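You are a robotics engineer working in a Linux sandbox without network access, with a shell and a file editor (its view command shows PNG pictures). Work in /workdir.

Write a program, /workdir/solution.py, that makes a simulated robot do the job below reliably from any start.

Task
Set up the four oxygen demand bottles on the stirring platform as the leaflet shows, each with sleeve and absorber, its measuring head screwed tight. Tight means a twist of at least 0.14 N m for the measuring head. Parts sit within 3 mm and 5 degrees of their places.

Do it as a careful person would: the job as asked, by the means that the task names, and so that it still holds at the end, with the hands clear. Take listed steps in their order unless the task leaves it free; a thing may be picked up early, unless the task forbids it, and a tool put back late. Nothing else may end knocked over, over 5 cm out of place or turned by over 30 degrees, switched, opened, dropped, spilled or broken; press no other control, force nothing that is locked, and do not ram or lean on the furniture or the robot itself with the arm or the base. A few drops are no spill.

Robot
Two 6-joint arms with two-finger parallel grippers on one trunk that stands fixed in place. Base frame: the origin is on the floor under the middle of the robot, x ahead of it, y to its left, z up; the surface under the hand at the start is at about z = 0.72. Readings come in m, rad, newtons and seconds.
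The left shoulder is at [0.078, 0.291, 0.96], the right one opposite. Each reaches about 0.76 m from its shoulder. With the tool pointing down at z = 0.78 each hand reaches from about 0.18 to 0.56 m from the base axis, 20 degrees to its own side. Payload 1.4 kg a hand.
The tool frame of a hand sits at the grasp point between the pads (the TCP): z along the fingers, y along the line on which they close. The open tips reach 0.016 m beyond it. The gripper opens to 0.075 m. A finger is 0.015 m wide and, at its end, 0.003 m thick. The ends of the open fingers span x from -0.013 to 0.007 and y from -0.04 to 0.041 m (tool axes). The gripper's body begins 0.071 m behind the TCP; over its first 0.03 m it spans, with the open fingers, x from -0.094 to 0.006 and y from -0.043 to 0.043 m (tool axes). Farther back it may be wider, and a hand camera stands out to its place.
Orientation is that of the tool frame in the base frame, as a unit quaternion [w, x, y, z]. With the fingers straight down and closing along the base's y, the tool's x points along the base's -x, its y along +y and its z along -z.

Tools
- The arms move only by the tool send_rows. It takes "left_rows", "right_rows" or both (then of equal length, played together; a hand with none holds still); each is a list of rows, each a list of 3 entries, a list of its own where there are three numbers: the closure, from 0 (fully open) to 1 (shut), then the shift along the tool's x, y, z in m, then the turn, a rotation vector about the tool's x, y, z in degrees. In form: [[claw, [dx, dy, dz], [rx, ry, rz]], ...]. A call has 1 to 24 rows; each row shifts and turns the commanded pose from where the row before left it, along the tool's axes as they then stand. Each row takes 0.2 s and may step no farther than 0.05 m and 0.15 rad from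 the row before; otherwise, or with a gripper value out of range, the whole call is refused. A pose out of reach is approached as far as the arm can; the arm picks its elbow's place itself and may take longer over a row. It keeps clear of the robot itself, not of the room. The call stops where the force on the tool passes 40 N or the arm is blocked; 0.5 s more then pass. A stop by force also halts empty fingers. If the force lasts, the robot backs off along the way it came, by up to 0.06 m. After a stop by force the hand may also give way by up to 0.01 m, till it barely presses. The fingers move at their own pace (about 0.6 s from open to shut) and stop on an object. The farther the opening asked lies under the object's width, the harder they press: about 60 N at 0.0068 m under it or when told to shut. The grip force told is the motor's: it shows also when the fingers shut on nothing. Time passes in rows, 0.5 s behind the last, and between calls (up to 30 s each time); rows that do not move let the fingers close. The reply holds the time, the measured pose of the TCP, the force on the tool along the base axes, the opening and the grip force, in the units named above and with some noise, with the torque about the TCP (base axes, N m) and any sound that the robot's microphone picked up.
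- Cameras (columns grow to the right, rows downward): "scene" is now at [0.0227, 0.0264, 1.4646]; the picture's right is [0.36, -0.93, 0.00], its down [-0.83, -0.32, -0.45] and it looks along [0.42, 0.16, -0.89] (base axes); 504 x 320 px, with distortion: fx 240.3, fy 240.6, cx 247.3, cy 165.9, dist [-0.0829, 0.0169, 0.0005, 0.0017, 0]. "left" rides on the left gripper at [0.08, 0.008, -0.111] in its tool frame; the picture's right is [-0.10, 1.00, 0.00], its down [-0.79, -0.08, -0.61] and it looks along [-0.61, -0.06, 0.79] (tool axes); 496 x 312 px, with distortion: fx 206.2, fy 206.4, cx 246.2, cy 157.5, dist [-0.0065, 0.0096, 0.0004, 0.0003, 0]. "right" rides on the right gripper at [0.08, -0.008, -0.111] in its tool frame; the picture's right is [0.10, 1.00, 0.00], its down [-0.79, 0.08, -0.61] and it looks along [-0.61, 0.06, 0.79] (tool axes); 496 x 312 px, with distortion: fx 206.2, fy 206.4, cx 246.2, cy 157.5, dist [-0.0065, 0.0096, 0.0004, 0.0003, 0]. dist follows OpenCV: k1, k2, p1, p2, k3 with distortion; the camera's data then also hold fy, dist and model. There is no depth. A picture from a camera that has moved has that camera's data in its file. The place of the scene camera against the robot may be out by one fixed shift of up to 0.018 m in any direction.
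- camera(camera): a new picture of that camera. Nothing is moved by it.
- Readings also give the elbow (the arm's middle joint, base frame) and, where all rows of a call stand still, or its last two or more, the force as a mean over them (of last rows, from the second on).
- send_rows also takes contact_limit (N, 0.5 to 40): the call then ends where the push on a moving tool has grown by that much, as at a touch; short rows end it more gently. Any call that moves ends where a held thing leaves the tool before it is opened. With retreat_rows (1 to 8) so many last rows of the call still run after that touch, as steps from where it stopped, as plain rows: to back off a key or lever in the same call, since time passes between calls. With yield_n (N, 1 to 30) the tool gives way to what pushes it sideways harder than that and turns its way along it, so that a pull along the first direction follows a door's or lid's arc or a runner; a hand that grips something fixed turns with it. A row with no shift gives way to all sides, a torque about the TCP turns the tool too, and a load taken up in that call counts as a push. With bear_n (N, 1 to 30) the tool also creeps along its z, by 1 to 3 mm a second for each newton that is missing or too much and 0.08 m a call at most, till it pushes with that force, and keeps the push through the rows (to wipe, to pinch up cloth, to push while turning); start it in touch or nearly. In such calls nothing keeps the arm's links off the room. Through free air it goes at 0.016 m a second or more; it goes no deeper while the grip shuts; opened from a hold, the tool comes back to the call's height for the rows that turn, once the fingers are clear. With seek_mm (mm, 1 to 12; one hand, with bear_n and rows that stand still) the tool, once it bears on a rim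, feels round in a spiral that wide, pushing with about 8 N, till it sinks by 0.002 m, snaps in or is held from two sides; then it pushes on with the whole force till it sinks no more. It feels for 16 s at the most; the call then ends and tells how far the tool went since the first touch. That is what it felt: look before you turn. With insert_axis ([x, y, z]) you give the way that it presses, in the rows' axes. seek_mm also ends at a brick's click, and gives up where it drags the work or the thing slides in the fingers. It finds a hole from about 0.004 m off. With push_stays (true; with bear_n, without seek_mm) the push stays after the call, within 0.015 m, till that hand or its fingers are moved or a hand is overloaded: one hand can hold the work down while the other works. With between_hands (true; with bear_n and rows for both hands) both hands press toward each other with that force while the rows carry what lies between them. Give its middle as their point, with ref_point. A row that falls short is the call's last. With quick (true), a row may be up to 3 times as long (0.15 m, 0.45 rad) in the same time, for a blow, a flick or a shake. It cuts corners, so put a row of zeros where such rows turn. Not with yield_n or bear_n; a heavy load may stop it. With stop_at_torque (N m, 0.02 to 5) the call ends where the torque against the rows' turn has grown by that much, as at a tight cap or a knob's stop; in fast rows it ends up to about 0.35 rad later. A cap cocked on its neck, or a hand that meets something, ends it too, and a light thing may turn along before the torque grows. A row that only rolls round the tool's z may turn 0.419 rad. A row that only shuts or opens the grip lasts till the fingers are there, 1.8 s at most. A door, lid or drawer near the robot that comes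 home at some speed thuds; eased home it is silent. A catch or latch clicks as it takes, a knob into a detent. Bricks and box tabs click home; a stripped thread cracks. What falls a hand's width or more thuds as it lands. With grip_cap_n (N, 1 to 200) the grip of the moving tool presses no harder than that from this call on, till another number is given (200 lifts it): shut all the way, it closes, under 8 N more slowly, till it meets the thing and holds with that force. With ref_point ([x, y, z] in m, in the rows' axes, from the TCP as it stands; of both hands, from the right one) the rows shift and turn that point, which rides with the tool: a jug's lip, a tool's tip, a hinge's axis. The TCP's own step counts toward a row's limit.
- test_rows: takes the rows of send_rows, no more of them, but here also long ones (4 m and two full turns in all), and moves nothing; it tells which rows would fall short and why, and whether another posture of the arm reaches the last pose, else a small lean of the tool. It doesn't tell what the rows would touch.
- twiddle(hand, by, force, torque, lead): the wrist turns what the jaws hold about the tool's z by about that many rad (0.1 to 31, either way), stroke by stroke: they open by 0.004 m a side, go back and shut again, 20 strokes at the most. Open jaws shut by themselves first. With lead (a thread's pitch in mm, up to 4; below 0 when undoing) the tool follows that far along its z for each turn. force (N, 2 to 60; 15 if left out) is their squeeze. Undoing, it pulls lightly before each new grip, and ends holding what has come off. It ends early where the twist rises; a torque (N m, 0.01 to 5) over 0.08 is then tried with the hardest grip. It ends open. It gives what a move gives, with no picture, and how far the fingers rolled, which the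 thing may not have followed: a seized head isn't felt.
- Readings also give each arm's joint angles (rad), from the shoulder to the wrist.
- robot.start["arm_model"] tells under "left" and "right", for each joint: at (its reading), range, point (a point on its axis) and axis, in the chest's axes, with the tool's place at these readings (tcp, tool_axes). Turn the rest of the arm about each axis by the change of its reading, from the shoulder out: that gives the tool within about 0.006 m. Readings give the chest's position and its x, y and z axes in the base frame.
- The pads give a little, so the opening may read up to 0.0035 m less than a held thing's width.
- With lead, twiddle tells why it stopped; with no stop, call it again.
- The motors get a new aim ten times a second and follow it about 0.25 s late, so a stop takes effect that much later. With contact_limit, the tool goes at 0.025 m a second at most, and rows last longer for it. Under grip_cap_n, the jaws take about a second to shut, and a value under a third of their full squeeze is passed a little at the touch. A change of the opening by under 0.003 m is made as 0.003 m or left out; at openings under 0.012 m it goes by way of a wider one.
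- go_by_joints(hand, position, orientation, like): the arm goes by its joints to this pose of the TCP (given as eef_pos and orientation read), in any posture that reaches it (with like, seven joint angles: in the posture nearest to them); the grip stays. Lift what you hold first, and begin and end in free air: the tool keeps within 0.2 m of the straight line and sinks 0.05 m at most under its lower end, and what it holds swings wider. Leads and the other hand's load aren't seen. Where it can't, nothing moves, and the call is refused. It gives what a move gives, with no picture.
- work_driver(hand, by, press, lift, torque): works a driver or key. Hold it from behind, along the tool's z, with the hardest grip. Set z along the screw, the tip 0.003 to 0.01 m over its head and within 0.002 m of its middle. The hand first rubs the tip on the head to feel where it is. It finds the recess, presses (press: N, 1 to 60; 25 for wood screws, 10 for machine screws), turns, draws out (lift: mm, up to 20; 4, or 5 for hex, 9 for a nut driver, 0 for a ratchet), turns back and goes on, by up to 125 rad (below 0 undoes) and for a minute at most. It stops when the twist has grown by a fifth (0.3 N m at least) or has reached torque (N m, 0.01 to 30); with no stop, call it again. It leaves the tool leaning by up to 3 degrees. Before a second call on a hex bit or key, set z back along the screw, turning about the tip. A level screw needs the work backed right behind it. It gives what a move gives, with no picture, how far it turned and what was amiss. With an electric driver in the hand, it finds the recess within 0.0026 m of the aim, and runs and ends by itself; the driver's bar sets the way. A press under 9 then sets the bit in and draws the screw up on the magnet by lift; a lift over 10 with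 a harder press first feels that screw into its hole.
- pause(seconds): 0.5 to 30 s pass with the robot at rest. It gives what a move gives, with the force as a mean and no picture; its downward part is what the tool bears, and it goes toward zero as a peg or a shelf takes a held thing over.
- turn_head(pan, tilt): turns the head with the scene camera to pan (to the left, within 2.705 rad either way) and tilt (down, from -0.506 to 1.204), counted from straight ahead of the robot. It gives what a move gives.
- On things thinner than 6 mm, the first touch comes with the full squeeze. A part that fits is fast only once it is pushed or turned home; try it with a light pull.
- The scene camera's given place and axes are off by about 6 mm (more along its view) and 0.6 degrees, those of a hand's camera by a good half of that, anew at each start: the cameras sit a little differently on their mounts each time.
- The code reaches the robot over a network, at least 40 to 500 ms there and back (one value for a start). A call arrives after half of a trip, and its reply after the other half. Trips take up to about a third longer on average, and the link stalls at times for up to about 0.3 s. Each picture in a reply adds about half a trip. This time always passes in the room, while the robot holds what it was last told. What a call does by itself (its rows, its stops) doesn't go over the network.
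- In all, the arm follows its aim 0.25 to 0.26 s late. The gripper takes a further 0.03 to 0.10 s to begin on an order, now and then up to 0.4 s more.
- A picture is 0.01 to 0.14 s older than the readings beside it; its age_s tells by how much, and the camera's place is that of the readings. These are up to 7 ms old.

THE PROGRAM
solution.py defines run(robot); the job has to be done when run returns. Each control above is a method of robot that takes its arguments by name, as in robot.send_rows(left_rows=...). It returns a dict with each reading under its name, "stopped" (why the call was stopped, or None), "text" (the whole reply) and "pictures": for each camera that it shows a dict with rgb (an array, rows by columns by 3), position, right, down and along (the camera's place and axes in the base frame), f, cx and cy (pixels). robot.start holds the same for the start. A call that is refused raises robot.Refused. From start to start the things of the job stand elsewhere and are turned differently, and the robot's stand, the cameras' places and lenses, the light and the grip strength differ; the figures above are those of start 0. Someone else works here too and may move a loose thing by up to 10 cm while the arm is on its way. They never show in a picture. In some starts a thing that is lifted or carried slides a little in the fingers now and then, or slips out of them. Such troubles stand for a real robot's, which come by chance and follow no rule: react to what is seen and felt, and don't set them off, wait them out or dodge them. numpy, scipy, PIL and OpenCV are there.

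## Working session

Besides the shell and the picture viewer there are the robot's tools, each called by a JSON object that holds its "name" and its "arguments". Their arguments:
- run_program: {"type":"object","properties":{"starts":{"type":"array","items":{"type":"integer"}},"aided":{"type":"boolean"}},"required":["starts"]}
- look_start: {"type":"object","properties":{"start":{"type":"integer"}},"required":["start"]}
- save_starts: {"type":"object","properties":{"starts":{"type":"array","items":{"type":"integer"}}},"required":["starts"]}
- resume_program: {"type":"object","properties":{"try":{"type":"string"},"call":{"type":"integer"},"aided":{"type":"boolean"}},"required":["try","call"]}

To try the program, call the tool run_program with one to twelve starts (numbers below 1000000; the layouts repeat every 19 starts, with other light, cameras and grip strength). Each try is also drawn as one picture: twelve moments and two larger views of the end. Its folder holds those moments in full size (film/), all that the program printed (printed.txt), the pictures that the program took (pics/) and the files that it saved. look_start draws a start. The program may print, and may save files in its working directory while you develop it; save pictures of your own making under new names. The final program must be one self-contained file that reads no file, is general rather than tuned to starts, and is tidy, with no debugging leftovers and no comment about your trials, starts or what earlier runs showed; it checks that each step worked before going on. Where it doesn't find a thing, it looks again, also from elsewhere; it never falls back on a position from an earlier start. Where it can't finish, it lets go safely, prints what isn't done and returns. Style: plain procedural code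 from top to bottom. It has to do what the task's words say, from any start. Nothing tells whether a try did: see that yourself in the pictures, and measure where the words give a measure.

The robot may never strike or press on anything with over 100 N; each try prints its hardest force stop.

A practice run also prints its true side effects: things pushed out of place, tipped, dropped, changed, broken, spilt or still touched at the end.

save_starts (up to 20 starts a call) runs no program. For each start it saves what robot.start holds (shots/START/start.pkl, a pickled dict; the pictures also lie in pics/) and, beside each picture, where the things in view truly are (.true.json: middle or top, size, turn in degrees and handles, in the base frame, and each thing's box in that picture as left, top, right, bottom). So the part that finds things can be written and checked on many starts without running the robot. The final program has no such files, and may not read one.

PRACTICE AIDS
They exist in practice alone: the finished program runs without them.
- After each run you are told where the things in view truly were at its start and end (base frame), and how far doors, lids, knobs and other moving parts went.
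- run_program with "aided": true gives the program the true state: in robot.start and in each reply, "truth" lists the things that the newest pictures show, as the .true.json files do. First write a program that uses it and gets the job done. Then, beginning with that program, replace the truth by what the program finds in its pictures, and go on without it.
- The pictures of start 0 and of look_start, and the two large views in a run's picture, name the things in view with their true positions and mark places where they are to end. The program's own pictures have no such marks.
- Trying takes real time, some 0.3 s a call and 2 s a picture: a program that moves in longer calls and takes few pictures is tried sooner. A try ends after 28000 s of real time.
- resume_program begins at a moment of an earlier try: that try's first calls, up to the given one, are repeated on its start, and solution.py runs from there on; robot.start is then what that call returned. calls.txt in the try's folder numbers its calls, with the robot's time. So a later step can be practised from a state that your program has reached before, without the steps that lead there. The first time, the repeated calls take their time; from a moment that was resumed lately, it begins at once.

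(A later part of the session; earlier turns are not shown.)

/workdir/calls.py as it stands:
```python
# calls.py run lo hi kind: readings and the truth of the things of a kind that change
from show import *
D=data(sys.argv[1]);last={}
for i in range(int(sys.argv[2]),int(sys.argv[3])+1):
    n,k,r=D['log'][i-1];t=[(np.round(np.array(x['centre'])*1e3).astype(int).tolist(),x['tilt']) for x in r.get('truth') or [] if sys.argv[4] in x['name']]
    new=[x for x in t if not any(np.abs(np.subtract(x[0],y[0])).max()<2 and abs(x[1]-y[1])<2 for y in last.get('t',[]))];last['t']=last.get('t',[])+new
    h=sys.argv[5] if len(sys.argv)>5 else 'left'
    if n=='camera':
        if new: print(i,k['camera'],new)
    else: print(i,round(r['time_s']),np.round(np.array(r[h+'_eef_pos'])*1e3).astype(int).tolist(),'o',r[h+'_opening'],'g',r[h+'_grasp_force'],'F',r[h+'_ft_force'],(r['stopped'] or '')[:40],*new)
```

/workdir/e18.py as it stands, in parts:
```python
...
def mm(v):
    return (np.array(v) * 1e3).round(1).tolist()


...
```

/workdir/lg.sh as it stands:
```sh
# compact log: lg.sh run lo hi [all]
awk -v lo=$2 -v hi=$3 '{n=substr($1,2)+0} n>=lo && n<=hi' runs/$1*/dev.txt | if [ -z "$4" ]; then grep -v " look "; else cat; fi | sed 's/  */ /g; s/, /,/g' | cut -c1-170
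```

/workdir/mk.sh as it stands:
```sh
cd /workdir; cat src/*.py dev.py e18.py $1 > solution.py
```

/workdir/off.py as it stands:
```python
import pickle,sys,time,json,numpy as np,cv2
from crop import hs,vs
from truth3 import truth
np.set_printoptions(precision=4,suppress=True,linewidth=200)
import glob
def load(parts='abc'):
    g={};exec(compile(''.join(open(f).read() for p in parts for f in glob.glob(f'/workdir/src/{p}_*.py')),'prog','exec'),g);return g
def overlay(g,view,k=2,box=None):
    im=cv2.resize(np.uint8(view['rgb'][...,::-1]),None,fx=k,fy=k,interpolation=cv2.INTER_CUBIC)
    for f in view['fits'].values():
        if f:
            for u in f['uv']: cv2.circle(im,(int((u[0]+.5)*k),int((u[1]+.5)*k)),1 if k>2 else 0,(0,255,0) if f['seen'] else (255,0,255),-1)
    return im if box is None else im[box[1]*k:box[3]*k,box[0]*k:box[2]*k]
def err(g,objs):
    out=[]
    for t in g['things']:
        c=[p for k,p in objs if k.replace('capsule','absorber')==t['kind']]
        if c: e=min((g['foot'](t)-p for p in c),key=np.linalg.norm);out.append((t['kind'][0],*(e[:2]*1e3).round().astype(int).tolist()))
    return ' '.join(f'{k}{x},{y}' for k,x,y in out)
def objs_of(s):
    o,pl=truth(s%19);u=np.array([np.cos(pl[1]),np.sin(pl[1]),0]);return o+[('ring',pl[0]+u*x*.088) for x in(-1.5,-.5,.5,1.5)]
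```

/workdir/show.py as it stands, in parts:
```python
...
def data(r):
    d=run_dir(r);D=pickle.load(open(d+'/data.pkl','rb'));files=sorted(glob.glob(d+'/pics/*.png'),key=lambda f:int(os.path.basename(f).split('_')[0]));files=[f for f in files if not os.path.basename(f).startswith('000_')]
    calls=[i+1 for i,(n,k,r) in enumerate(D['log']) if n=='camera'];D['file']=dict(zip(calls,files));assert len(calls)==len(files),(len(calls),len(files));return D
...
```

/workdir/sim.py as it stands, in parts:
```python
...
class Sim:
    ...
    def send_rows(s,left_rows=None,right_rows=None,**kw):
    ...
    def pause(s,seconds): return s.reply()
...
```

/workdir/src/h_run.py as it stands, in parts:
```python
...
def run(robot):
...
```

{"name": "run_program", "arguments": {"starts": [2008,2009,2010,2011,2012,2013,2017,2019,2022,2016], "aided": true}}

```text
start 2008: the program ran to its end; ended at 2067 s after 1100 calls; force stops 0; side effects: none; picture: runs/030_start2008/film.png
truly, at the start (base frame, m): stirring platform middle [0.39, 0.172, 0.741], turned -95.0 degrees; oxygen demand bottle middle [0.452, 0.609, 0.782], turned 159.0 degrees; rubber sleeve middle [0.266, 0.215, 0.743], turned -77.0 degrees; absorber capsule middle [0.272, 0.143, 0.752], turned -106.0 degrees; oxygen demand bottle middle [0.429, 0.456, 0.782], turned 60.0 degrees; rubber sleeve middle [0.547, 0.41, 0.743], turned 13.0 degrees; absorber capsule middle [0.26, 0.103, 0.752], turned -106.0 degrees; oxygen demand bottle middle [0.327, 0.562, 0.782], turned -116.0 degrees; rubber sleeve middle [0.202, 0.286, 0.743], turned 100.0 degrees; absorber capsule middle [0.249, 0.062, 0.752], turned -106.0 degrees; oxygen demand bottle middle [0.636, 0.506, 0.782], turned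 165.0 degrees; rubber sleeve middle [0.51, 0.111, 0.743], turned 133.0 degrees; absorber capsule middle [0.237, 0.022, 0.752], turned -106.0 degrees; measuring head middle [0.28, -0.098, 0.747], turned 95.0 degrees; measuring head middle [0.521, 0.033, 0.747], turned -83.0 degrees; measuring head middle [0.481, -0.075, 0.747], turned -62.0 degrees
truly, at the end (base frame, m): stirring platform middle [0.39, 0.172, 0.741], turned -95.0 degrees; oxygen demand bottle middle [0.403, 0.303, 0.81], turned 36.0 degrees; rubber sleeve middle [0.378, 0.04, 0.862], turned -107.0 degrees; absorber capsule middle [0.377, 0.04, 0.868], turned -134.0 degrees; oxygen demand bottle middle [0.378, 0.04, 0.81], turned -2.0 degrees; oxygen demand bottle middle [0.395, 0.215, 0.81], turned 7.0 degrees; oxygen demand bottle middle [0.387, 0.128, 0.81], turned -49.0 degrees; measuring head middle [0.403, 0.303, 0.886], turned 35.0 degrees; measuring head middle [0.395, 0.215, 0.886], turned 164.0 degrees; measuring head middle [0.453, -0.039, 0.747], turned 12.0 degrees; measuring head middle [0.387, 0.128, 0.886], turned -85.0 degrees; sleeve holder middle [0.268, 0.35, 0.731], turned -90.0 degrees
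recover a17 339; recover h8 840; recover h41 1058; Not done: head
[True, True, True]
calls 1100 cpu 62

start 2009: the program ran to its end; ended at 2018 s after 1164 calls; force stops 0; side effects: none; picture: runs/030_start2009/film.png
truly, at the start (base frame, m): stirring platform middle [0.412, 0.201, 0.741], turned -87.0 degrees; rubber sleeve middle [0.389, 0.425, 0.743], turned -146.0 degrees; absorber capsule middle [0.293, 0.148, 0.752], turned -106.0 degrees; oxygen demand bottle middle [0.506, 0.471, 0.782], turned -179.0 degrees; rubber sleeve middle [0.248, 0.226, 0.743], turned 71.0 degrees; absorber capsule middle [0.281, 0.108, 0.752], turned -106.0 degrees; oxygen demand bottle middle [0.414, 0.501, 0.782], turned -173.0 degrees; rubber sleeve middle [0.294, 0.348, 0.743], turned 59.0 degrees; absorber capsule middle [0.27, 0.068, 0.752], turned -106.0 degrees; oxygen demand bottle middle [0.511, 0.632, 0.782], turned -179.0 degrees; rubber sleeve middle [0.531, 0.316, 0.743], turned -131.0 degrees; absorber capsule middle [0.258, 0.027, 0.752], turned -106.0 degrees; measuring head middle [0.389, -0.049, 0.747], turned -67.0 degrees; measuring head middle [0.3, -0.08, 0.747], turned -56.0 degrees; measuring head middle [0.528, -0.151, 0.747], turned -177.0 degrees; measuring head middle [0.528, 0.036, 0.747], turned 64.0 degrees
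truly, at the end (base frame, m): stirring platform middle [0.412, 0.201, 0.741], turned -87.0 degrees; oxygen demand bottle middle [0.42, 0.069, 0.81], turned -54.0 degrees; oxygen demand bottle middle [0.406, 0.332, 0.81], turned 92.0 degrees; oxygen demand bottle middle [0.411, 0.245, 0.81], turned -13.0 degrees; oxygen demand bottle middle [0.415, 0.156, 0.81], turned -24.0 degrees; measuring head middle [0.406, 0.332, 0.886], turned -153.0 degrees; measuring head middle [0.411, 0.245, 0.886], turned -175.0 degrees; measuring head middle [0.415, 0.156, 0.886], turned 79.0 degrees; measuring head middle [0.42, 0.069, 0.886], turned -32.0 degrees; sleeve holder middle [0.261, 0.382, 0.731], turned -90.0 degrees
recover h5 991; [True, True, True, True]
calls 1164 cpu 49

start 2010: the program ran to its end; ended at 2195 s after 1321 calls; force stops 0; side effects: none; picture: runs/030_start2010/film.png
truly, at the start (base frame, m): stirring platform middle [0.519, 0.051, 0.741], turned 93.0 degrees; oxygen demand bottle middle [0.474, 0.534, 0.782], turned 151.0 degrees; rubber sleeve middle [0.291, 0.227, 0.743], turned 76.0 degrees; absorber capsule middle [0.311, 0.068, 0.752], turned -79.0 degrees; oxygen demand bottle middle [0.357, 0.58, 0.782], turned 151.0 degrees; rubber sleeve middle [0.31, 0.362, 0.743], turned 152.0 degrees; absorber capsule middle [0.319, 0.027, 0.752], turned -79.0 degrees; oxygen demand bottle middle [0.447, 0.356, 0.782], turned 121.0 degrees; rubber sleeve middle [0.442, 0.425, 0.743], turned 3.0 degrees; absorber capsule middle [0.327, -0.014, 0.752], turned -79.0 degrees; oxygen demand bottle middle [0.754, 0.452, 0.782], turned 95.0 degrees; rubber sleeve middle [0.548, 0.374, 0.743], turned 6.0 degrees; absorber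 capsule middle [0.334, -0.056, 0.752], turned -79.0 degrees; measuring head middle [0.556, -0.21, 0.747], turned -80.0 degrees; measuring head middle [0.402, -0.189, 0.747], turned -46.0 degrees; measuring head middle [0.63, -0.046, 0.747], turned -10.0 degrees
truly, at the end (base frame, m): stirring platform middle [0.519, 0.051, 0.741], turned 93.0 degrees; oxygen demand bottle middle [0.511, 0.182, 0.81], turned -55.0 degrees; oxygen demand bottle middle [0.517, 0.094, 0.81], turned -79.0 degrees; oxygen demand bottle middle [0.521, 0.008, 0.81], turned -8.0 degrees; oxygen demand bottle middle [0.528, -0.081, 0.81], turned -66.0 degrees; measuring head middle [0.517, 0.094, 0.886], turned -162.0 degrees; measuring head middle [0.511, 0.182, 0.886], turned -143.0 degrees; measuring head middle [0.521, 0.008, 0.886], turned -90.0 degrees; measuring head middle [0.528, -0.081, 0.886], turned 127.0 degrees
[True, True, True, True]
calls 1321 cpu 48

start 2011: the program ran to its end; ended at 2080 s after 1255 calls; force stops 0; side effects: none; picture: runs/030_start2011/film.png
truly, at the start (base frame, m): stirring platform middle [0.481, -0.009, 0.741], turned 75.0 degrees; oxygen demand bottle middle [0.545, 0.344, 0.782], turned 169.0 degrees; rubber sleeve middle [0.254, 0.144, 0.743], turned 138.0 degrees; absorber capsule middle [0.315, 0.067, 0.752], turned -86.0 degrees; oxygen demand bottle middle [0.397, 0.243, 0.782], turned 76.0 degrees; rubber sleeve middle [0.385, 0.35, 0.743], turned -152.0 degrees; absorber capsule middle [0.317, 0.025, 0.752], turned -86.0 degrees; oxygen demand bottle middle [0.463, 0.473, 0.782], turned 139.0 degrees; rubber sleeve middle [0.353, 0.409, 0.743], turned -81.0 degrees; absorber capsule middle [0.32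, -0.017, 0.752], turned -86.0 degrees; oxygen demand bottle middle [0.498, 0.564, 0.782], turned 80.0 degrees; rubber sleeve middle [0.575, 0.25, 0.743], turned -88.0 degrees; absorber capsule middle [0.323, -0.059, 0.752], turned -86.0 degrees; measuring head middle [0.313, -0.336, 0.747], turned 166.0 degrees; measuring head middle [0.305, -0.253, 0.747], turned 151.0 degrees; measuring head middle [0.714, -0.195, 0.747], turned -129.0 degrees
truly, at the end (base frame, m): stirring platform middle [0.481, -0.009, 0.741], turned 75.0 degrees; oxygen demand bottle middle [0.448, -0.137, 0.81], turned -13.0 degrees; oxygen demand bottle middle [0.471, -0.052, 0.81], turned -111.0 degrees; oxygen demand bottle middle [0.494, 0.032, 0.81], turned -86.0 degrees; oxygen demand bottle middle [0.516, 0.117, 0.81], turned -149.0 degrees; measuring head middle [0.448, -0.137, 0.886], turned 117.0 degrees; measuring head middle [0.516, 0.117, 0.886], turned 62.0 degrees; measuring head middle [0.494, 0.032, 0.886], turned 138.0 degrees; measuring head middle [0.471, -0.052, 0.886], turned -146.0 degrees
[True, True, True, True]
calls 1255 cpu 50

start 2012: the program ran to its end; ended at 648 s after 437 calls; force stops 0; side effects: none; picture: runs/030_start2012/film.png
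truly, at the start (base frame, m): stirring platform middle [0.426, 0.115, 0.741], turned -90.0 degrees; oxygen demand bottle middle [0.359, 0.423, 0.782], turned 116.0 degrees; rubber sleeve middle [0.347, 0.338, 0.743], turned -25.0 degrees; absorber capsule middle [0.267, 0.109, 0.752], turned -87.0 degrees; oxygen demand bottle middle [0.24, 0.451, 0.782], turned 58.0 degrees; rubber sleeve middle [0.206, 0.07, 0.743], turned -18.0 degrees; absorber capsule middle [0.269, 0.067, 0.752], turned -87.0 degrees; oxygen demand bottle middle [0.436, 0.62, 0.782], turned 88.0 degrees; rubber sleeve middle [0.334, -0.165, 0.743], turned -49.0 degrees; absorber capsule middle [0.271, 0.025, 0.752], turned -87.0 degrees; oxygen demand bottle middle [0.5, 0.403, 0.782], turned -61.0 degrees; rubber sleeve middle [0.334, 0.168, 0.743], turned -82.0 degrees; absorber capsule middle [0.273, -0.017, 0.752], turned -87.0 degrees; measuring head middle [0.522, -0.123, 0.747], turned -62.0 degrees; measuring head middle [0.411, -0.143, 0.747], turned 154.0 degrees; measuring head middle [0.381, -0.274, 0.747], turned 8.0 degrees
truly, at the end (base frame, m): stirring platform middle [0.426, 0.115, 0.741], turned -90.0 degrees; oxygen demand bottle middle [0.428, -0.016, 0.81], turned 52.0 degrees; rubber sleeve middle [0.426, 0.159, 0.862], turned -29.0 degrees; absorber capsule middle [0.267, 0.11, 0.752], turned -88.0 degrees; oxygen demand bottle middle [0.426, 0.248, 0.81], turned 34.0 degrees; rubber sleeve middle [0.428, -0.017, 0.862], turned -128.0 degrees; absorber capsule middle [0.268, 0.068, 0.752], turned -88.0 degrees; oxygen demand bottle middle [0.427, 0.07, 0.81], turned -8.0 degrees; rubber sleeve middle [0.426, 0.071, 0.862], turned -27.0 degrees; absorber capsule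 middle [0.27, 0.026, 0.752], turned -88.0 degrees; oxygen demand bottle middle [0.427, 0.158, 0.81], turned -126.0 degrees; rubber sleeve middle [0.426, 0.247, 0.862], turned -79.0 degrees; absorber capsule middle [0.425, 0.247, 0.868], turned -16.0 degrees; measuring head middle [0.522, -0.123, 0.747], turned -62.0 degrees; measuring head middle [0.411, -0.143, 0.747], turned 154.0 degrees; measuring head middle [0.381, -0.274, 0.747], turned 8.0 degrees
recover a18 403; recover a18 411; recover a18 417; recover a18 424; recover a18 431; ^^^^^^^^^^
  File "solution.py", line 1903, in outer
    return inner(*a, **k)
  File "solution.py", line 1631, in carry_out
    recover(part, hand)
    ~~~~~~~^^^^^^^^^^^^
  File "solution.py", line 1902, in outer
    note(*a, **k)
    ~~~~^^^^^^^^^
  File "solution.py", line 1932, in too_many
    raise SystemError('gave up')
SystemError: gave up

calls 437 cpu 25

start 2013: the program ran to its end; ended at 1469 s after 819 calls; force stops 0; side effects: none; picture: runs/030_start2013/film.png
truly, at the start (base frame, m): stirring platform middle [0.488, 0.252, 0.741], turned 125.0 degrees; rubber sleeve middle [0.238, 0.345, 0.743], turned 73.0 degrees; absorber capsule middle [0.34, 0.024, 0.752], turned -20.0 degrees; oxygen demand bottle middle [0.301, 0.419, 0.782], turned 47.0 degrees; rubber sleeve middle [0.227, 0.282, 0.743], turned 121.0 degrees; absorber capsule middle [0.38, 0.009, 0.752], turned -20.0 degrees; rubber sleeve middle [0.447, 0.08, 0.743], turned -117.0 degrees; absorber capsule middle [0.419, -0.006, 0.752], turned -20.0 degrees; oxygen demand bottle middle [0.126, 0.521, 0.782], turned 74.0 degrees; rubber sleeve middle [0.194, 0.17, 0.743], turned 106.0 degrees; absorber capsule middle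 [0.459, -0.02, 0.752], turned -20.0 degrees; measuring head middle [0.524, -0.122, 0.747], turned -95.0 degrees; measuring head middle [0.629, -0.144, 0.747], turned 23.0 degrees; measuring head middle [0.698, 0.003, 0.747], turned 96.0 degrees; measuring head middle [0.787, -0.111, 0.747], turned 117.0 degrees; sleeve holder middle [0.243, 0.217, 0.731], turned -41.0 degrees
truly, at the end (base frame, m): stirring platform middle [0.488, 0.252, 0.741], turned 125.0 degrees; oxygen demand bottle middle [0.412, 0.36, 0.81], turned -131.0 degrees; rubber sleeve middle [0.461, 0.288, 0.862], turned -1.0 degrees; oxygen demand bottle middle [0.462, 0.288, 0.81], turned -21.0 degrees; rubber sleeve middle [0.563, 0.144, 0.862], turned 42.0 degrees; absorber capsule middle [0.461, 0.288, 0.868], turned 5.0 degrees; oxygen demand bottle middle [0.514, 0.216, 0.81], turned 27.0 degrees; rubber sleeve middle [0.513, 0.215, 0.862], turned -98.0 degrees; absorber capsule middle [0.514, 0.215, 0.868], turned -6.0 degrees; oxygen demand bottle middle [0.562, 0.144, 0.81], turned 40.0 degrees; absorber capsule middle [0.564, 0.144, 0.868], turned 1.0 degrees; measuring head middle [0.412, 0.36, 0.886], turned -58.0 degrees; measuring head middle [0.629, -0.144, 0.747], turned 23.0 degrees; measuring head middle [0.698, 0.003, 0.747], turned 96.0 degrees; measuring head middle [0.787, -0.111, 0.747], turned 117.0 degrees; absorber holder middle [0.398, 0.003, 0.731], turned -20.0 degrees
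recover h5 780; recover h6 788; recover h6 796; recover h6 804; recover h6 811; ^^^^^^^^^^
  File "solution.py", line 1903, in outer
    return inner(*a, **k)
  File "solution.py", line 1631, in carry_out
    recover(part, hand)
    ~~~~~~~^^^^^^^^^^^^
  File "solution.py", line 1902, in outer
    note(*a, **k)
    ~~~~^^^^^^^^^
  File "solution.py", line 1932, in too_many
    raise SystemError('gave up')
SystemError: gave up

calls 819 cpu 42

start 2017: the program ran to its end; ended at 2669 s after 1449 calls; force stops 0; side effects: none; picture: runs/030_start2017/film.png
truly, at the start (base frame, m): stirring platform middle [0.521, 0.054, 0.741], turned -91.0 degrees; oxygen demand bottle middle [0.694, 0.385, 0.782], turned -129.0 degrees; rubber sleeve middle [0.363, 0.016, 0.743], turned -117.0 degrees; absorber capsule middle [0.4, -0.059, 0.752], turned -109.0 degrees; oxygen demand bottle middle [0.476, 0.333, 0.782], turned 84.0 degrees; rubber sleeve middle [0.545, 0.458, 0.743], turned -144.0 degrees; absorber capsule middle [0.386, -0.099, 0.752], turned -109.0 degrees; oxygen demand bottle middle [0.46, 0.432, 0.782], turned 119.0 degrees; rubber sleeve middle [0.422, 0.01, 0.743], turned 90.0 degrees; absorber capsule middle [0.372, -0.138, 0.752], turned -109.0 degrees; oxygen demand bottle middle [0.66, 0.127, 0.782], turned 75.0 degrees; rubber sleeve middle [0.298, -0.102, 0.743], turned 77.0 degrees; absorber capsule middle [0.359, -0.178, 0.752], turned -109.0 degrees; measuring head middle [0.396, -0.297, 0.747], turned 153.0 degrees; measuring head middle [0.542, -0.209, 0.747], turned 75.0 degrees; measuring head middle [0.716, -0.278, 0.747], turned 68.0 degrees
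truly, at the end (base frame, m): stirring platform middle [0.521, 0.054, 0.741], turned -91.0 degrees; oxygen demand bottle middle [0.52, 0.01, 0.81], turned 82.0 degrees; oxygen demand bottle middle [0.524, 0.186, 0.81], turned -107.0 degrees; oxygen demand bottle middle [0.521, 0.097, 0.81], turned -63.0 degrees; oxygen demand bottle middle [0.517, -0.077, 0.81], turned -71.0 degrees; measuring head middle [0.524, 0.186, 0.886], turned 59.0 degrees; measuring head middle [0.52, 0.01, 0.886], turned -17.0 degrees; measuring head middle [0.517, -0.077, 0.886], turned -30.0 degrees; measuring head middle [0.521, 0.097, 0.886], turned -9.0 degrees
[True, True, True, True]
calls 1449 cpu 54

start 2019: the program ran to its end; ended at 2296 s after 1318 calls; force stops 0; side effects: none; picture: runs/030_start2019/film.png
truly, at the start (base frame, m): stirring platform middle [0.479, 0.191, 0.741], turned -87.0 degrees; oxygen demand bottle middle [0.487, 0.58, 0.782], turned 144.0 degrees; rubber sleeve middle [0.651, 0.465, 0.743], turned 38.0 degrees; absorber capsule middle [0.349, 0.148, 0.752], turned -93.0 degrees; oxygen demand bottle middle [0.676, 0.536, 0.782], turned 180.0 degrees; rubber sleeve middle [0.423, 0.418, 0.743], turned -146.0 degrees; absorber capsule middle [0.347, 0.106, 0.752], turned -93.0 degrees; oxygen demand bottle middle [0.286, 0.634, 0.782], turned 74.0 degrees; rubber sleeve middle [0.295, 0.201, 0.743], turned 4.0 degrees; absorber capsule middle [0.345, 0.065, 0.752], turned -93.0 degrees; oxygen demand bottle middle [0.488, 0.474, 0.782], turned -177.0 degrees; rubber sleeve middle [0.586, 0.33, 0.743], turned -26.0 degrees; absorber capsule middle [0.343, 0.023, 0.752], turned -93.0 degrees; measuring head middle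 [0.316, -0.092, 0.747], turned 95.0 degrees; measuring head middle [0.559, -0.067, 0.747], turned -125.0 degrees; measuring head middle [0.46, -0.109, 0.747], turned -142.0 degrees
truly, at the end (base frame, m): stirring platform middle [0.479, 0.191, 0.741], turned -87.0 degrees; oxygen demand bottle middle [0.478, 0.234, 0.81], turned -71.0 degrees; oxygen demand bottle middle [0.472, 0.323, 0.81], turned -9.0 degrees; oxygen demand bottle middle [0.485, 0.059, 0.81], turned -126.0 degrees; oxygen demand bottle middle [0.482, 0.146, 0.81], turned -24.0 degrees; measuring head middle [0.482, 0.146, 0.886], turned -44.0 degrees; measuring head middle [0.478, 0.234, 0.886], turned 168.0 degrees; measuring head middle [0.472, 0.323, 0.886], turned 133.0 degrees; measuring head middle [0.485, 0.059, 0.886], turned -118.0 degrees; sleeve holder middle [0.318, 0.35, 0.731], turned -90.0 degrees
recover h6 698; [True, True, True, True]
calls 1318 cpu 50

start 2022: the program ran to its end; ended at 2539 s after 1325 calls; force stops 0; side effects: none; picture: runs/030_start2022/film.png
truly, at the start (base frame, m): stirring platform middle [0.468, 0.123, 0.741], turned -96.0 degrees; oxygen demand bottle middle [0.619, 0.537, 0.782], turned 85.0 degrees; rubber sleeve middle [0.186, 0.319, 0.743], turned -147.0 degrees; absorber capsule middle [0.267, 0.006, 0.752], turned -99.0 degrees; oxygen demand bottle middle [0.278, 0.601, 0.782], turned -4.0 degrees; rubber sleeve middle [0.353, 0.284, 0.743], turned 146.0 degrees; absorber capsule middle [0.261, -0.036, 0.752], turned -99.0 degrees; oxygen demand bottle middle [0.462, 0.464, 0.782], turned 50.0 degrees; rubber sleeve middle [0.359, 0.225, 0.743], turned 106.0 degrees; absorber capsule middle [0.254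, -0.077, 0.752], turned -99.0 degrees; oxygen demand bottle middle [0.343, 0.387, 0.782], turned -179.0 degrees; rubber sleeve middle [0.276, 0.44, 0.743], turned -100.0 degrees; absorber capsule middle [0.248, -0.119, 0.752], turned -99.0 degrees; measuring head middle [0.449, -0.215, 0.747], turned 176.0 degrees; measuring head middle [0.27, -0.238, 0.747], turned -94.0 degrees; measuring head middle [0.424, -0.321, 0.747], turned -46.0 degrees
truly, at the end (base frame, m): stirring platform middle [0.468, 0.123, 0.741], turned -96.0 degrees; oxygen demand bottle middle [0.474, 0.166, 0.81], turned -118.0 degrees; oxygen demand bottle middle [0.481, 0.254, 0.81], turned -163.0 degrees; oxygen demand bottle middle [0.463, 0.079, 0.81], turned -170.0 degrees; oxygen demand bottle middle [0.454, -0.009, 0.81], turned -6.0 degrees; measuring head middle [0.463, 0.079, 0.886], turned 77.0 degrees; measuring head middle [0.481, 0.254, 0.886], turned -161.0 degrees; measuring head middle [0.474, 0.166, 0.886], turned -109.0 degrees; measuring head middle [0.454, -0.009, 0.886], turned 156.0 degrees; yellow stopcock middle [0.265, 0.825, 0.749], turned -90.0 degrees; sleeve holder middle [0.268, 0.25, 0.731], turned -90.0 degrees
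recover b14 36; recover a18 388; [True, True, True, True]
calls 1325 cpu 52

start 2016: the program ran to its end; ended at 2172 s after 1450 calls; force stops 2, the hardest at 40 N; side effects: none; picture: runs/030_start2016/film.png
truly, at the start (base frame, m): stirring platform middle [0.613, 0.06, 0.741], turned -105.0 degrees; oxygen demand bottle middle [0.356, 0.366, 0.782], turned -92.0 degrees; rubber sleeve middle [0.699, 0.316, 0.743], turned -42.0 degrees; absorber capsule middle [0.459, 0.005, 0.752], turned -120.0 degrees; oxygen demand bottle middle [0.742, 0.401, 0.782], turned 26.0 degrees; rubber sleeve middle [0.567, 0.334, 0.743], turned 141.0 degrees; absorber capsule middle [0.438, -0.031, 0.752], turned -120.0 degrees; oxygen demand bottle middle [0.443, 0.517, 0.782], turned 34.0 degrees; rubber sleeve middle [0.444, 0.403, 0.743], turned 122.0 degrees; absorber capsule middle [0.416, -0.067, 0.752], turned -120.0 degrees; oxygen demand bottle middle [0.779, 0.504, 0.782], turned -79.0 degrees; rubber sleeve middle [0.477, 0.071, 0.743], turned -2.0 degrees; absorber capsule middle [0.395, -0.104, 0.752], turned -120.0 degrees; measuring head middle [0.54, -0.211, 0.747], turned 61.0 degrees; measuring head middle [0.719, -0.226, 0.747], turned -2.0 degrees; measuring head middle [0.418, -0.24, 0.747], turned 163.0 degrees
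truly, at the end (base frame, m): stirring platform middle [0.613, 0.06, 0.741], turned -105.0 degrees; oxygen demand bottle middle [0.623, 0.103, 0.81], turned 164.0 degrees; oxygen demand bottle middle [0.579, -0.068, 0.81], turned -46.0 degrees; oxygen demand bottle middle [0.603, 0.017, 0.81], turned -130.0 degrees; absorber capsule middle [0.58, -0.068, 0.868], turned -130.0 degrees; oxygen demand bottle middle [0.646, 0.187, 0.81], turned -23.0 degrees; rubber sleeve middle [0.58, -0.068, 0.862], turned -29.0 degrees; measuring head middle [0.623, 0.103, 0.894], turned 129.0 degrees; measuring head middle [0.626, -0.18, 0.747], turned 163.0 degrees; measuring head middle [0.646, 0.187, 0.886], turned -32.0 degrees; measuring head middle [0.603, 0.017, 0.886], turned -86.0 degrees
recover b13 169; recover b15 230; recover b15 236; recover b15 242; recover h5 1237; Not done: head
[False, True, False, None]
calls 1450 cpu 83
```

```bash
cd /workdir && sh lg.sh 030_start2008 328 346 all | cut -c1-120; sh lg.sh 030_start2008 830 850 all| cut -c1-120;  sh lg.sh 030_start2008 1045 1100 all| cut -c1-120 | grep -v "look.*ok"
```

```text
#332 look left ok r2 h4 h5 b14 a17 a18
#337 look left ok r2 h4 h5 b14 A17 a18 a19
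#338 look left ok r2 h4 h5 b14 A17 a18 a19
#339 close_in False left a17 [0.6,-0.2,34.5]
#339 take False a17 open 0.0393 0.0
#339 RECOVER a17
#342 look scene ok r0 r1 r2 r3 h4 h5 h7 h8 s9 s10 s11 s12 b13 b14 b15 b16 a17 a18 a19 a20
#342 CARRY a17 [0.2371 0.0162 0.7273] s9 left [ 5. -74. -0.] 1.0
#346 look left ok r2 r3 h4 h5 h7 h8 s12 b14 a17 a18 a19
#834 look left ok r0 r1 r2 r3 h4 h5 h7 h8 s10 s12 b13 b14 b15 b16 a19 a20
#834 SCREWED True h7 1.3
#834 CARRY h8 [ 0.4789 -0.0812 0.7197] b16 right [35. 28. 60.] 0.3
#839 look right ok r2 r3 h5 H8
#840 look right ok r2 r3 h5 H8!
#840 close_in False right h8 [-0.0,3.6,48.4]
#840 take False h8 open 0.0749 0.0
#840 RECOVER h8
#843 look scene ok r0 r1 r2 r3 h4 h5 h7 H8 s10 s12 b13 b14 b15 b16 a19 a20
#843 new h21 [ 0.395 -0.1 0.72 ]
#843 new h22 [0.205 0.285 0.72 ]
#843 new h23 [0.205 0.285 0.72 ]
#843 new h24 [0.205 0.26 0.72 ]
#843 new h25 [ 0.105 -0.515 0.72 ]
#843 new h26 [ 0.205 -0.26 0.72 ]
#843 new h27 [0.205 0.345 0.72 ]
#843 new h28 [0.2 0.225 0.72 ]
#843 new h29 [ 0.1 -0.555 0.72 ]
#843 new h30 [ 0.2 -0.245 0.72 ]
#843 new h31 [ 0.245 -0.29 0.72 ]
#843 new h32 [ 0.245 -0.29 0.72 ]
#843 new h33 [0.2 0.2 0.72]
#843 new h34 [0.21 0.115 0.72 ]
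#843 new h35 [ 0.13 -0.55 0.72]
#843 new h36 [0.275 0.155 0.72 ]
#843 new h37 [0.275 0.155 0.72 ]
#843 new h38 [0.28 0.19 0.72]
#843 new h39 [0.25 0.095 0.72 ]
#843 new h40 [ 0.21 -0.05 0.72]
#845 look left ok r0 r1 h4 h7 b13 b15
#847 look left ok r0 r1 r2 r3 h4 h5 h7 s10 s12 b13 b14 b15 b16 a20
#849 look left ok r0 r1 r2 r3 h4 h5 h7 s10 s12 b13 b14 b15 b16 a19 a20
#1054 close_in True right h41 [0.2,0.5,-1.0]
#1056 take True h41 open 0.0512 39.7
#1057 >> ['stopped in row 4 (right hand): the held thing left the tool; the commanded pose is now the measured one']
#1058 TRAVEL FAILED right [0.3756 0.0341 0.9487] [ 0.3471 -0.1203 0.8919]
#1058 RECOVER h41
#1063 new h42 [0.2 0.31 0.72]
#1063 new h43 [0.205 0.275 0.72 ]
#1063 new h44 [ 0.105 -0.515 0.72 ]
#1063 new h45 [ 0.205 -0.26 0.72 ]
#1063 new h46 [ 0.1 -0.555 0.72 ]
#1063 new h47 [ 0.2 -0.25 0.72]
#1063 new h48 [0.2 0.245 0.72 ]
#1063 new h49 [ 0.24 -0.29 0.72]
#1063 new h50 [0.2 0.21 0.72]
#1063 new h51 [0.21 0.115 0.72 ]
#1063 new h52 [0.205 0.35 0.72 ]
#1063 new h53 [0.205 0.09 0.72 ]
#1063 new h54 [0.275 0.155 0.72 ]
#1063 new h55 [0.2 0.185 0.72 ]
#1063 new h56 [0.28 0.19 0.72]
#1063 new h57 [ 0.13 -0.55 0.72]
#1063 new h58 [ 0.2 -0.05 0.72]
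#1063 new h59 [0.25 0.095 0.72 ]
#1063 new h60 [0.28 0.195 0.72 ]
#1063 new h61 [0.24 0.025 0.72 ]
#1072 new h62 [0.2 0.31 0.72]
#1072 new h63 [0.205 0.275 0.72 ]
#1072 new h64 [ 0.105 -0.515 0.72 ]
#1072 new h65 [ 0.205 -0.26 0.72 ]
#1072 new h66 [ 0.1 -0.555 0.72 ]
#1072 new h67 [0.48 0.24 0.72]
#1072 new h68 [0.205 0.09 0.72 ]
#1072 new h69 [ 0.245 -0.29 0.72 ]
#1072 new h70 [ 0.245 -0.29 0.72 ]
#1072 new h71 [ 0.2 -0.25 0.72]
#1072 new h72 [0.47 0.135 0.72 ]
#1072 new h73 [0.2 0.245 0.72 ]
#1072 new h74 [0.2 0.21 0.72]
#1072 new h75 [0.205 0.35 0.72 ]
#1072 new h76 [0.245 0.16 0.72 ]
#1072 new h77 [0.245 0.16 0.72 ]
#1072 new h78 [0.475 0.245 0.72 ]
#1072 new h79 [0.3 0.195 0.72 ]
#1072 new h80 [0.21 0.12 0.72]
#1072 new h81 [0.595 0.04 0.72 ]
#1081 new h82 [ 0.105 -0.515 0.72 ]
#1081 new h83 [ 0.205 -0.26 0.72 ]
#1081 new h84 [ 0.1 -0.555 0.72 ]
#1081 new h85 [ 0.2 -0.25 0.72]
#1081 new h86 [ 0.245 -0.29 0.72 ]
#1081 new h87 [0.45 0.005 0.72 ]
#1081 new h88 [0.46 0.11 0.72]
#1081 new h89 [0.595 0.03 0.72 ]
#1081 new h90 [ 0.13 -0.55 0.72]
#1081 new h91 [0.475 0.24 0.72 ]
#1081 new h92 [0.205 0.09 0.72 ]
#1081 new h93 [0.455 0.06 0.72 ]
#1081 new h94 [0.455 0.065 0.72 ]
#1081 new h95 [0.455 0.065 0.72 ]
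#1081 new h96 [ 0.2 -0.215 0.72 ]
#1081 new h97 [0.595 0.27 0.72 ]
#1081 new h98 [0.2 0.245 0.72 ]
#1081 new h99 [0.2 0.225 0.72 ]
#1081 new h100 [ 0.275 -0.31 0.72 ]
#1081 new h101 [0.59 0.26 0.72]
#1091 new h102 [ 0.105 -0.515 0.72 ]
#1091 new h103 [ 0.17 -0.095 0.72 ]
#1091 new h104 [ 0.205 -0.26 0.72 ]
#1091 new h105 [ 0.1 -0.555 0.72 ]
#1091 new h106 [ 0.2 -0.25 0.72]
#1091 new h107 [ 0.245 -0.29 0.72 ]
#1091 new h108 [0.45 0.005 0.72 ]
#1091 new h109 [0.175 0.03 0.72 ]
#1091 new h110 [0.46 0.11 0.72]
#1091 new h111 [ 0.175 -0.045 0.72 ]
#1091 new h112 [0.595 0.035 0.72 ]
#1091 new h113 [0.475 0.225 0.72 ]
#1091 new h114 [ 0.13 -0.55 0.72]
#1091 new h115 [ 0.175 -0.125 0.72 ]
#1091 new h116 [0.46 0.095 0.72 ]
#1091 new h117 [0.175 0.06 0.72 ]
#1091 new h118 [0.175 0.235 0.72 ]
#1091 new h119 [0.175 0.235 0.72 ]
#1091 new h120 [0.175 0.235 0.72 ]
#1091 new h121 [0.49 0.845 0.72 ]
#1099 new h122 [ 0.205 -0.26 0.72 ]
#1099 new h123 [ 0.2 -0.25 0.72]
#1099 new h124 [ 0.105 -0.515 0.72 ]
#1099 new h125 [0.175 0.03 0.72 ]
#1099 new h126 [ 0.1 -0.555 0.72 ]
#1099 new h127 [0.45 0.005 0.72 ]
#1099 new h128 [0.175 0.06 0.72 ]
#1099 new h129 [ 0.175 -0.045 0.72 ]
#1099 new h130 [0.175 0.09 0.72 ]
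#1099 new h131 [0.595 0.03 0.72 ]
#1099 new h132 [ 0.13 -0.55 0.72]
#1099 new h133 [0.475 0.225 0.72 ]
#1099 new h134 [0.46 0.11 0.72]
#1099 new h135 [ 0.16 -0.195 0.72 ]
#1099 new h136 [0.175 0.235 0.72 ]
#1099 new h137 [0.175 0.235 0.72 ]
#1099 new h138 [0.175 0.235 0.72 ]
#1099 new h139 [0.49 0.845 0.72 ]
#1099 new h140 [0.59 0.295 0.72 ]
#1099 new h141 [ 0.175 -0.005 0.72 ]
```

```bash
cd /workdir && sed -i "s/^spy('add_thing'.*/spy('confirmed', lambda r, views, t: r and say('new', tag(t), foot(t), np.round(job['scores'][-1][2], 2)))/" dev.py && python3 calls.py 030_start2008 1056 1062 head right; grep -n "look" runs/030_start2008/dev.txt | awk -F'[#: ]' '$3>1058{printf "%s:%s ", $3,$5}'; N=1 K=1.3 C=2 python3 show.py 030_start2008 843 1063 1079 1077
```

```text
1056 1963 [392, -92, 796] o 0.0512 g 39.7 F [0.3, 0.9, -3.0]  ([403, 303, 886], 0) ([395, 215, 886], 0) ([389, -90, 792], 0) ([387, 128, 886], 0)
1057 1965 [353, -116, 888] o 0.0092 g 0.1 F [-1.4, -1.7, -1.2] stopped in row 4 (right hand): the held  ([453, -39, 747], 180)
1058 1967 [353, -116, 888] o 0.0 g 0.1 F [0.8, 0.2, 0.9] 
1059 1968 [353, -116, 888] o 0.0749 g 0.1 F [0.7, -0.3, -0.1] 
1060 1970 [352, -117, 928] o 0.0749 g 0.1 F [1.1, -0.1, -1.2] 
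1061 1976 [165, -518, 1020] o 0.0749 g 0.0 F [-0.4, 4.1, -2.3] 
1062 1977 [113, -522, 1029] o 0.0749 g 0.1 F [1.1, 2.1, -0.8] 
1063:scene 1065:left 1067:left 1069:left 1071:left 1074:right 1076:right 1078:right 1080:right 1083:left 1085:left 1087:left 1089:left 1093:right 1095:right 1097:right 1100:scene Traceback (most recent call last):
  File "/workdir/show.py", line 16, in <module>
    a=sys.argv[1:];D=data(a[0]);k=float(os.environ.get('K',1.5));box=eval(os.environ.get('B','None'));c=int(os.environ.get('C',2));ims=[pic(D,int(n),k,box,not os.environ.get('N')) for n in a[1:]]
                                                                                                                                        ~~~^^^^^^^^^^^^^^^^^^^^^^^^^^^^^^^^^^^^^^^^
  File "/workdir/show.py", line 8, in pic
    im=cv2.imread(D['file'][n]);im=(255*(im/255.)**.75).astype(np.uint8);im=cv2.resize(im,None,fx=k,fy=k,interpolation=cv2.INTER_CUBIC)
                  ~~~~~~~~~^^^
KeyError: 1079
```

View /workdir/v/x.png

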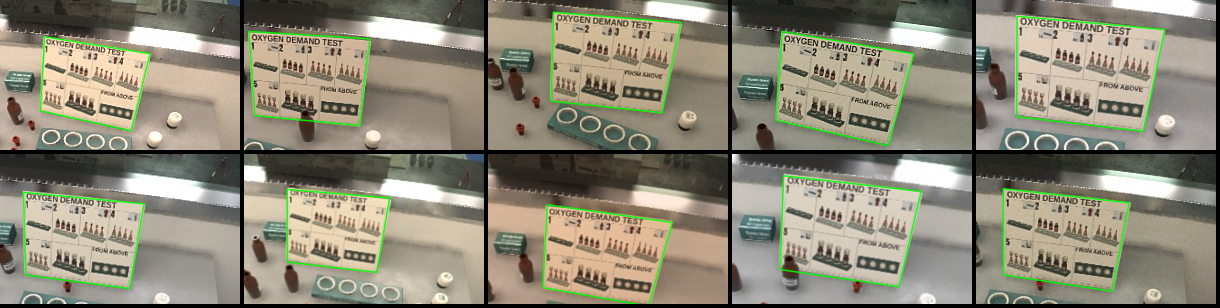

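```bash
cd /workdir && grep -n "left the tool" runs/0[23]*/dev.txt | cut -c1-75 | sed 's/.dev.txt:[0-9]*:/ /; s/runs.//' | grep "^028\|^030"; for a in "2009 978 996" "2019 688 702" "2022 26 40" "2022 378 392"; do set -- $a; echo == $1; sh lg.sh 030_start$1 $2 $3 all | cut -c1-110; done
```

```text
028_start1997 #376 >> ['stopped in row 1 (left hand): the 
028_start2002 #1153 >> ['stopped in row 7 (right hand): th
028_start2002 #1171 >> ['stopped in row 4 (right hand): th
028_start2005 #223 >> ['stopped in row 9 (left hand): the 
030_start2008 #1057 >> ['stopped in row 4 (right hand): th
030_start2016 #1236 >> ['stopped in row 6 (right hand): th
030_start2019 #697 >> ['heard: thud', 'stopped in row 20 (
== 2009
#984 look left ok r0 r1 r2 r3 h4 h5 h6 h7 s8 b12 b13 b14 b15 a19
#984 SCREWED True h7 0.6
#984 CARRY h5 [0.5251 0.0417 0.7187] b13 right [30. 28. 63.] 0.4
#990 look right ok r3 H5! b13
#991 look right ok r3 H5! b13
#991 close_in False right h5 [-0.2,4.3,52.8]
#991 take False h5 open 0.0751 0.0
#991 RECOVER h5
#994 look scene ok r0 r1 r2 r3 h4 H5! h6 h7 s8 b12 b13 b14 b15 a19
#994 new h20 [ 0.535 -0.02 0.72 ]
#994 CARRY h20 [ 0.53 -0.02 0.72] b13 right [35. 31. 63.] 0.3
== 2019
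#693 look left ok h5 h6 h7
#694 close_in True left h6 [0.1,-0.0,-1.7]
#696 take True h6 open 0.0511 38.7
#697 >> ['heard: thud','stopped in row 20 (left hand): the held thing left the tool; the commanded pose is now
#698 TRAVEL FAILED left [0.4857 0.2357 0.9486] [0.3178 0.1384 0.9464]
#698 RECOVER h6
== 2022
#27 look left ok b12 b13 b14
#34 look left ok b12 b13 B14
#35 look left ok b12 b13 B14
#36 close_in False left b14 [1.3,-1.8,78.0]
#36 take False b14 open 0.0751 0.0
#36 RECOVER b14
#38 look scene ok r0 r1 r2 r3 h4 h5 h6 h7 s8 s9 s10 b11 b12 b13 b14 S15 a16 a17 a18 a19
#38 CARRY b11 [0.3471 0.395 0.7201] r3 left [ 20. 18. -37.] 0.0
== 2022
#386 look left ok h4 h5 h6 h7 a16 a17 A18
#387 look left ok h4 h5 h6 h7 a16 a17 A18
#388 close_in False left a18 [0.6,1.7,30.6]
#388 take False a18 open 0.0374 0.1
#388 RECOVER a18
#391 look scene ok r0 r1 r2 r3 h4 h5 h6 h7 s8 s9 s10 b11 b12 b13 b14 s15 a16 a17 a18 a19
#391 CARRY a17 [ 0.258 -0.0757 0.7272] s15 left [ 20. -86. -6.] 0.2
```

```bash
cd /workdir && python3 calls.py 030_start2019 694 702 head left | cut -c1-200; python3 calls.py 030_start2016 1232 1240 head right | cut -c1-200; sh lg.sh 030_start2019 699 730 | cut -c1-100 | grep -v new; sh lg.sh 030_start2016 1225 1262 | cut -c1-130 | grep -v new
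```

```text
694 1174 [317, -96, 756] o 0.0745 g 0.0 F [1.6, -2.1, -0.7]  ([316, -92, 747], 0) ([559, -67, 747], 0) ([472, 323, 886], 0) ([424, -236, 747], 0)
695 1175 [318, -96, 756] o 0.0511 g 38.4 F [0.2, -0.1, 2.4] 
696 1178 [316, -92, 790] o 0.0511 g 38.7 F [-1.1, 3.5, -2.4]  ([314, -89, 780], 2)
697 1183 [310, 137, 944] o 0.0 g 15.5 F [-0.2, -0.6, 0.3] stopped in row 20 (left hand): the held  ([280, 107, 747], 0)
698 1185 [310, 137, 944] o 0.0 g 16.4 F [0.8, -0.6, 0.1] 
699 1187 [310, 137, 944] o 0.0749 g 0.0 F [-0.2, -0.6, -0.4] 
700 1188 [309, 138, 981] o 0.0749 g 0.2 F [-0.8, -0.1, -1.8] 
701 1194 [148, 525, 1021] o 0.0749 g 0.1 F [-0.2, -3.0, -1.7] 
702 1195 [96, 533, 1026] o 0.0749 g 0.0 F [-0.1, -2.4, -2.3] 
1232 1792 [724, -226, 760] o 0.075 g 0.1 F [-1.1, 0.6, 1.1]  ([623, 103, 894], 0) ([719, -226, 747], 0) ([646, 187, 886], 0)
1233 1793 [723, -226, 759] o 0.075 g 0.0 F [-1.1, 0.1, 0.4] 
1234 1795 [723, -226, 759] o 0.0507 g 33.9 F [-2.4, -1.0, 1.5] 
1235 1797 [722, -226, 794] o 0.0507 g 33.9 F [4.4, 1.4, -2.9]  ([718, -227, 780], 1)
1236 1799 [702, -228, 854] o 0.003 g 0.0 F [-9.4, -1.6, -0.2] stopped in row 6 (right hand): the held  ([626, -180, 747], 180)
1237 1801 [703, -227, 855] o 0.0 g 41.8 F [0.6, 1.0, 1.0] 
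1238 1802 [703, -227, 855] o 0.075 g 0.0 F [-0.5, -0.1, 0.6] 
1239 1804 [704, -228, 888] o 0.075 g 0.0 F [0.0, 0.0, -1.2] 
1240 1809 [231, -591, 993] o 0.075 g 0.1 F [1.0, -0.1, 1.6] 
#703 CARRY h7 [ 0.5681 -0.0644 0.7193] b12 left [ 40. -28. 39.] 1.3
#716 close_in True left h7 [0.8,-0.1,0.7]
#718 take True h7 open 0.0511 38.2
#728 line_up True h7 err [-0.6,0.1,1.1] in hand [-0.3,-0.3,-37.8] [-0.4 0.9] open 0.0511 TRUE [-2.0,
#1233 close_in True right h5 [-0.2,-0.2,1.4]
#1235 take True h5 open 0.0507 33.9
#1236 >> ['stopped in row 6 (right hand): the held thing left the tool; the commanded pose is now the measured one']
#1237 TRAVEL FAILED right [0.597 0.0181 0.9512] [ 0.6924 -0.227 0.8525]
#1237 RECOVER h5
#1251 CARRY h6 [ 0.4241 -0.3731 0.7202] b13 right [ 50. -11. 15.] 1.4
#1261 close_in True right h6 [-0.5,0.1,-1.2]
```

```bash
cd /workdir && cat > dist.py <<'E'
# dist.py run...: things that were moved while standing, and in-hand slides, from the truth
from show import *
import re
G=load('a')
for r in sorted(sum([glob.glob(f'/workdir/runs/{a}*') for a in sys.argv[1:]],[])):
    D=pickle.load(open(r+'/data.pkl','rb'));out=[];known=[];last={}
    for i,(n,k,q) in enumerate(D['log']):
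        T=[x for x in q.get('truth') or [] if x['name'].split()[-1] in('head','bottle','sleeve','capsule') and x['name']!='reagent bottle']
        if n!='camera': R=q
        for x in T:
            kind=x['name'].split()[-1];c=np.array(x['centre'])
            if x['foot_top_z'][0]<.7285:
                if not any(kk==kind and np.hypot(*(c-p)[:2])<.012 for kk,p in known):
                    known.append((kind,c))
                    if i>27: out.append('#%d %s at %d,%d t%d'%(i+1,kind,*c[:2]*1e3,x['tilt']))
        if n!='send_rows': continue
        for h in('left','right'):
            P,A,_=G['forward'](h,np.delete(q[h+'_joint angles'],2))
            near=[x for x in T if np.linalg.norm(x['centre']-P)<.06 and x['foot_top_z'][0]>.735 and abs(x['centre'][2]-.81)>.002 and abs(x['centre'][2]-.886)>.012 and {'head':.045,'bottle':.0525,'sleeve':.014,'capsule':.008}[x['name'].split()[-1]]<q[h+'_opening']<{'head':.0525,'bottle':.058,'sleeve':.025,'capsule':.013}[x['name'].split()[-1]]]
            if near:
                x=min(near,key=lambda x:np.linalg.norm(x['centre']-P))
                if x['tilt']>7 and last.get(h,0)<i-15: out.append('#%d held %s tilt %d'%(i+1,x['name'].split()[-1],x['tilt']));last[h]=i
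    print(os.path.basename(r)[-4:],'; '.join(out[:7]))
E
python3 dist.py 028 030
```

```text
1995 
1996 
1997 #1099 bottle at 553,131 t109; #1099 head at 484,149 t109
1999 
2001 
2002 #576 head at 417,-123 t0
2004 
2005 #293 sleeve at 301,347 t83
2006 #278 sleeve at 247,103 t81
2007 
2008 #838 head at 389,-89 t0; #1057 head at 453,-39 t180
2009 #994 head at 533,-24 t0
2010 
2011 
2012 
2013 
2016 #1236 head at 626,-180 t180; #1242 head at 429,-373 t0
2017 
2019 #697 head at 280,107 t0
2022 
```

```bash
cd /workdir && cat > e23.py <<'E'


def dev_main(robot):
    D = pickle.load(open('/workdir/runs/030_start2016/data.pkl', 'rb'))
    def show(r):
        print(r['time_s'], mm(r['right_eef_pos']), r['right_opening'], r['right_grasp_force'], r['stopped'], [(mm(x['centre']), x['tilt']) for x in r.get('truth') or [] if 'head' in x['name'] and x['centre'][1] < -0.1][:2])
    Z = [0, 0, 0]
    r = robot.send_rows(right_rows=[[1.0, Z, Z]], grip_cap_n=CAP); show(r)
    A = Rotation.from_quat(np.roll(r['right_orientation'], -1)).as_matrix()
    for k in range(9):
        r = robot.send_rows(right_rows=[[1.0, (np.array([-0.004, 0, 0.004 if k < 3 else 0.008]) @ A * [1, 1, 1]).tolist(), Z]] * 3); show(r)
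        if r['stopped']:
            show(robot.pause(seconds=2)); break
CAP = 12
E
sh mk.sh e23.py; grep -n "^ *123[2-4]" runs/030_start2016/calls.txt | cut -c1-150
```

```text
1232:1232 1791.9 s send_rows
1233:1233 1792.9 s send_rows
1234:1234 1794.9 s send_rows
```

{"name": "resume_program", "arguments": {"try": "030_start2016", "call": 1233, "aided": true}}

```text
start 2016: the program ran to its end; ended at 1804 s after 6 calls; force stops 2, the hardest at 40 N; side effects: none; picture: runs/031_start2016/film.png
truly, at the start (base frame, m): stirring platform middle [0.613, 0.06, 0.741], turned -105.0 degrees; oxygen demand bottle middle [0.356, 0.366, 0.782], turned -92.0 degrees; rubber sleeve middle [0.699, 0.316, 0.743], turned -42.0 degrees; absorber capsule middle [0.459, 0.005, 0.752], turned -120.0 degrees; oxygen demand bottle middle [0.742, 0.401, 0.782], turned 26.0 degrees; rubber sleeve middle [0.567, 0.334, 0.743], turned 141.0 degrees; absorber capsule middle [0.438, -0.031, 0.752], turned -120.0 degrees; oxygen demand bottle middle [0.443, 0.517, 0.782], turned 34.0 degrees; rubber sleeve middle [0.444, 0.403, 0.743], turned 122.0 degrees; absorber capsule middle [0.416, -0.067, 0.752], turned -120.0 degrees; oxygen demand bottle middle [0.779, 0.504, 0.782], turned -79.0 degrees; rubber sleeve middle [0.477, 0.071, 0.743], turned -2.0 degrees; absorber capsule middle [0.395, -0.104, 0.752], turned -120.0 degrees; measuring head middle [0.54, -0.211, 0.747], turned 61.0 degrees; measuring head middle [0.719, -0.226, 0.747], turned -2.0 degrees; measuring head middle [0.418, -0.24, 0.747], turned 163.0 degrees
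truly, at the end (base frame, m): stirring platform middle [0.613, 0.06, 0.741], turned -105.0 degrees; oxygen demand bottle middle [0.623, 0.103, 0.81], turned 164.0 degrees; rubber sleeve middle [0.646, 0.187, 0.862], turned 57.0 degrees; absorber capsule middle [0.646, 0.187, 0.868], turned 68.0 degrees; oxygen demand bottle middle [0.579, -0.068, 0.81], turned -46.0 degrees; rubber sleeve middle [0.623, 0.104, 0.862], turned 124.0 degrees; absorber capsule middle [0.623, 0.104, 0.868], turned -55.0 degrees; oxygen demand bottle middle [0.603, 0.017, 0.81], turned -47.0 degrees; rubber sleeve middle [0.603, 0.018, 0.862], turned 81.0 degrees; absorber capsule middle [0.58, -0.068, 0.868], turned -130.0 degrees; oxygen demand bottle middle [0.646, 0.187, 0.81], turned -23.0 degrees; rubber sleeve middle [0.58, -0.068, 0.862], turned -29.0 degrees; absorber capsule middle [0.604, 0.018, 0.868], turned -136.0 degrees; measuring head middle [0.623, 0.103, 0.894], turned 129.0 degrees; measuring head middle [0.669, -0.226, 0.747], turned -3.0 degrees; measuring head middle [0.646, 0.187, 0.886], turned -32.0 degrees
1795.3 [722.8, -226.3, 759.0] 0.0509 15.3 None [([719.0, -226.0, 747.0], 0)]
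1796.5 [712.1, -226.8, 760.5] 0.0509 15.4 None [([708.0, -227.0, 747.0], 0)]
1797.6 [693.7, -228.1, 761.3] 0.0509 15.8 None [([689.0, -229.0, 748.0], 2)]
1798.8 [679.3, -229.4, 771.3] 0.0509 15.7 None [([675.0, -231.0, 758.0], 3)]
1801.0 [672.5, -231.2, 802.6] 0.0346 0.1 stopped in row 3 (right hand): the held thing left the tool; the commanded pose is now the measured one [([669.0, -226.0, 747.0], 0)]
1803.5 [672.6, -229.8, 802.8] 0.0 22.5 None [([669.0, -226.0, 747.0], 0)]
calls 6 cpu 0
```

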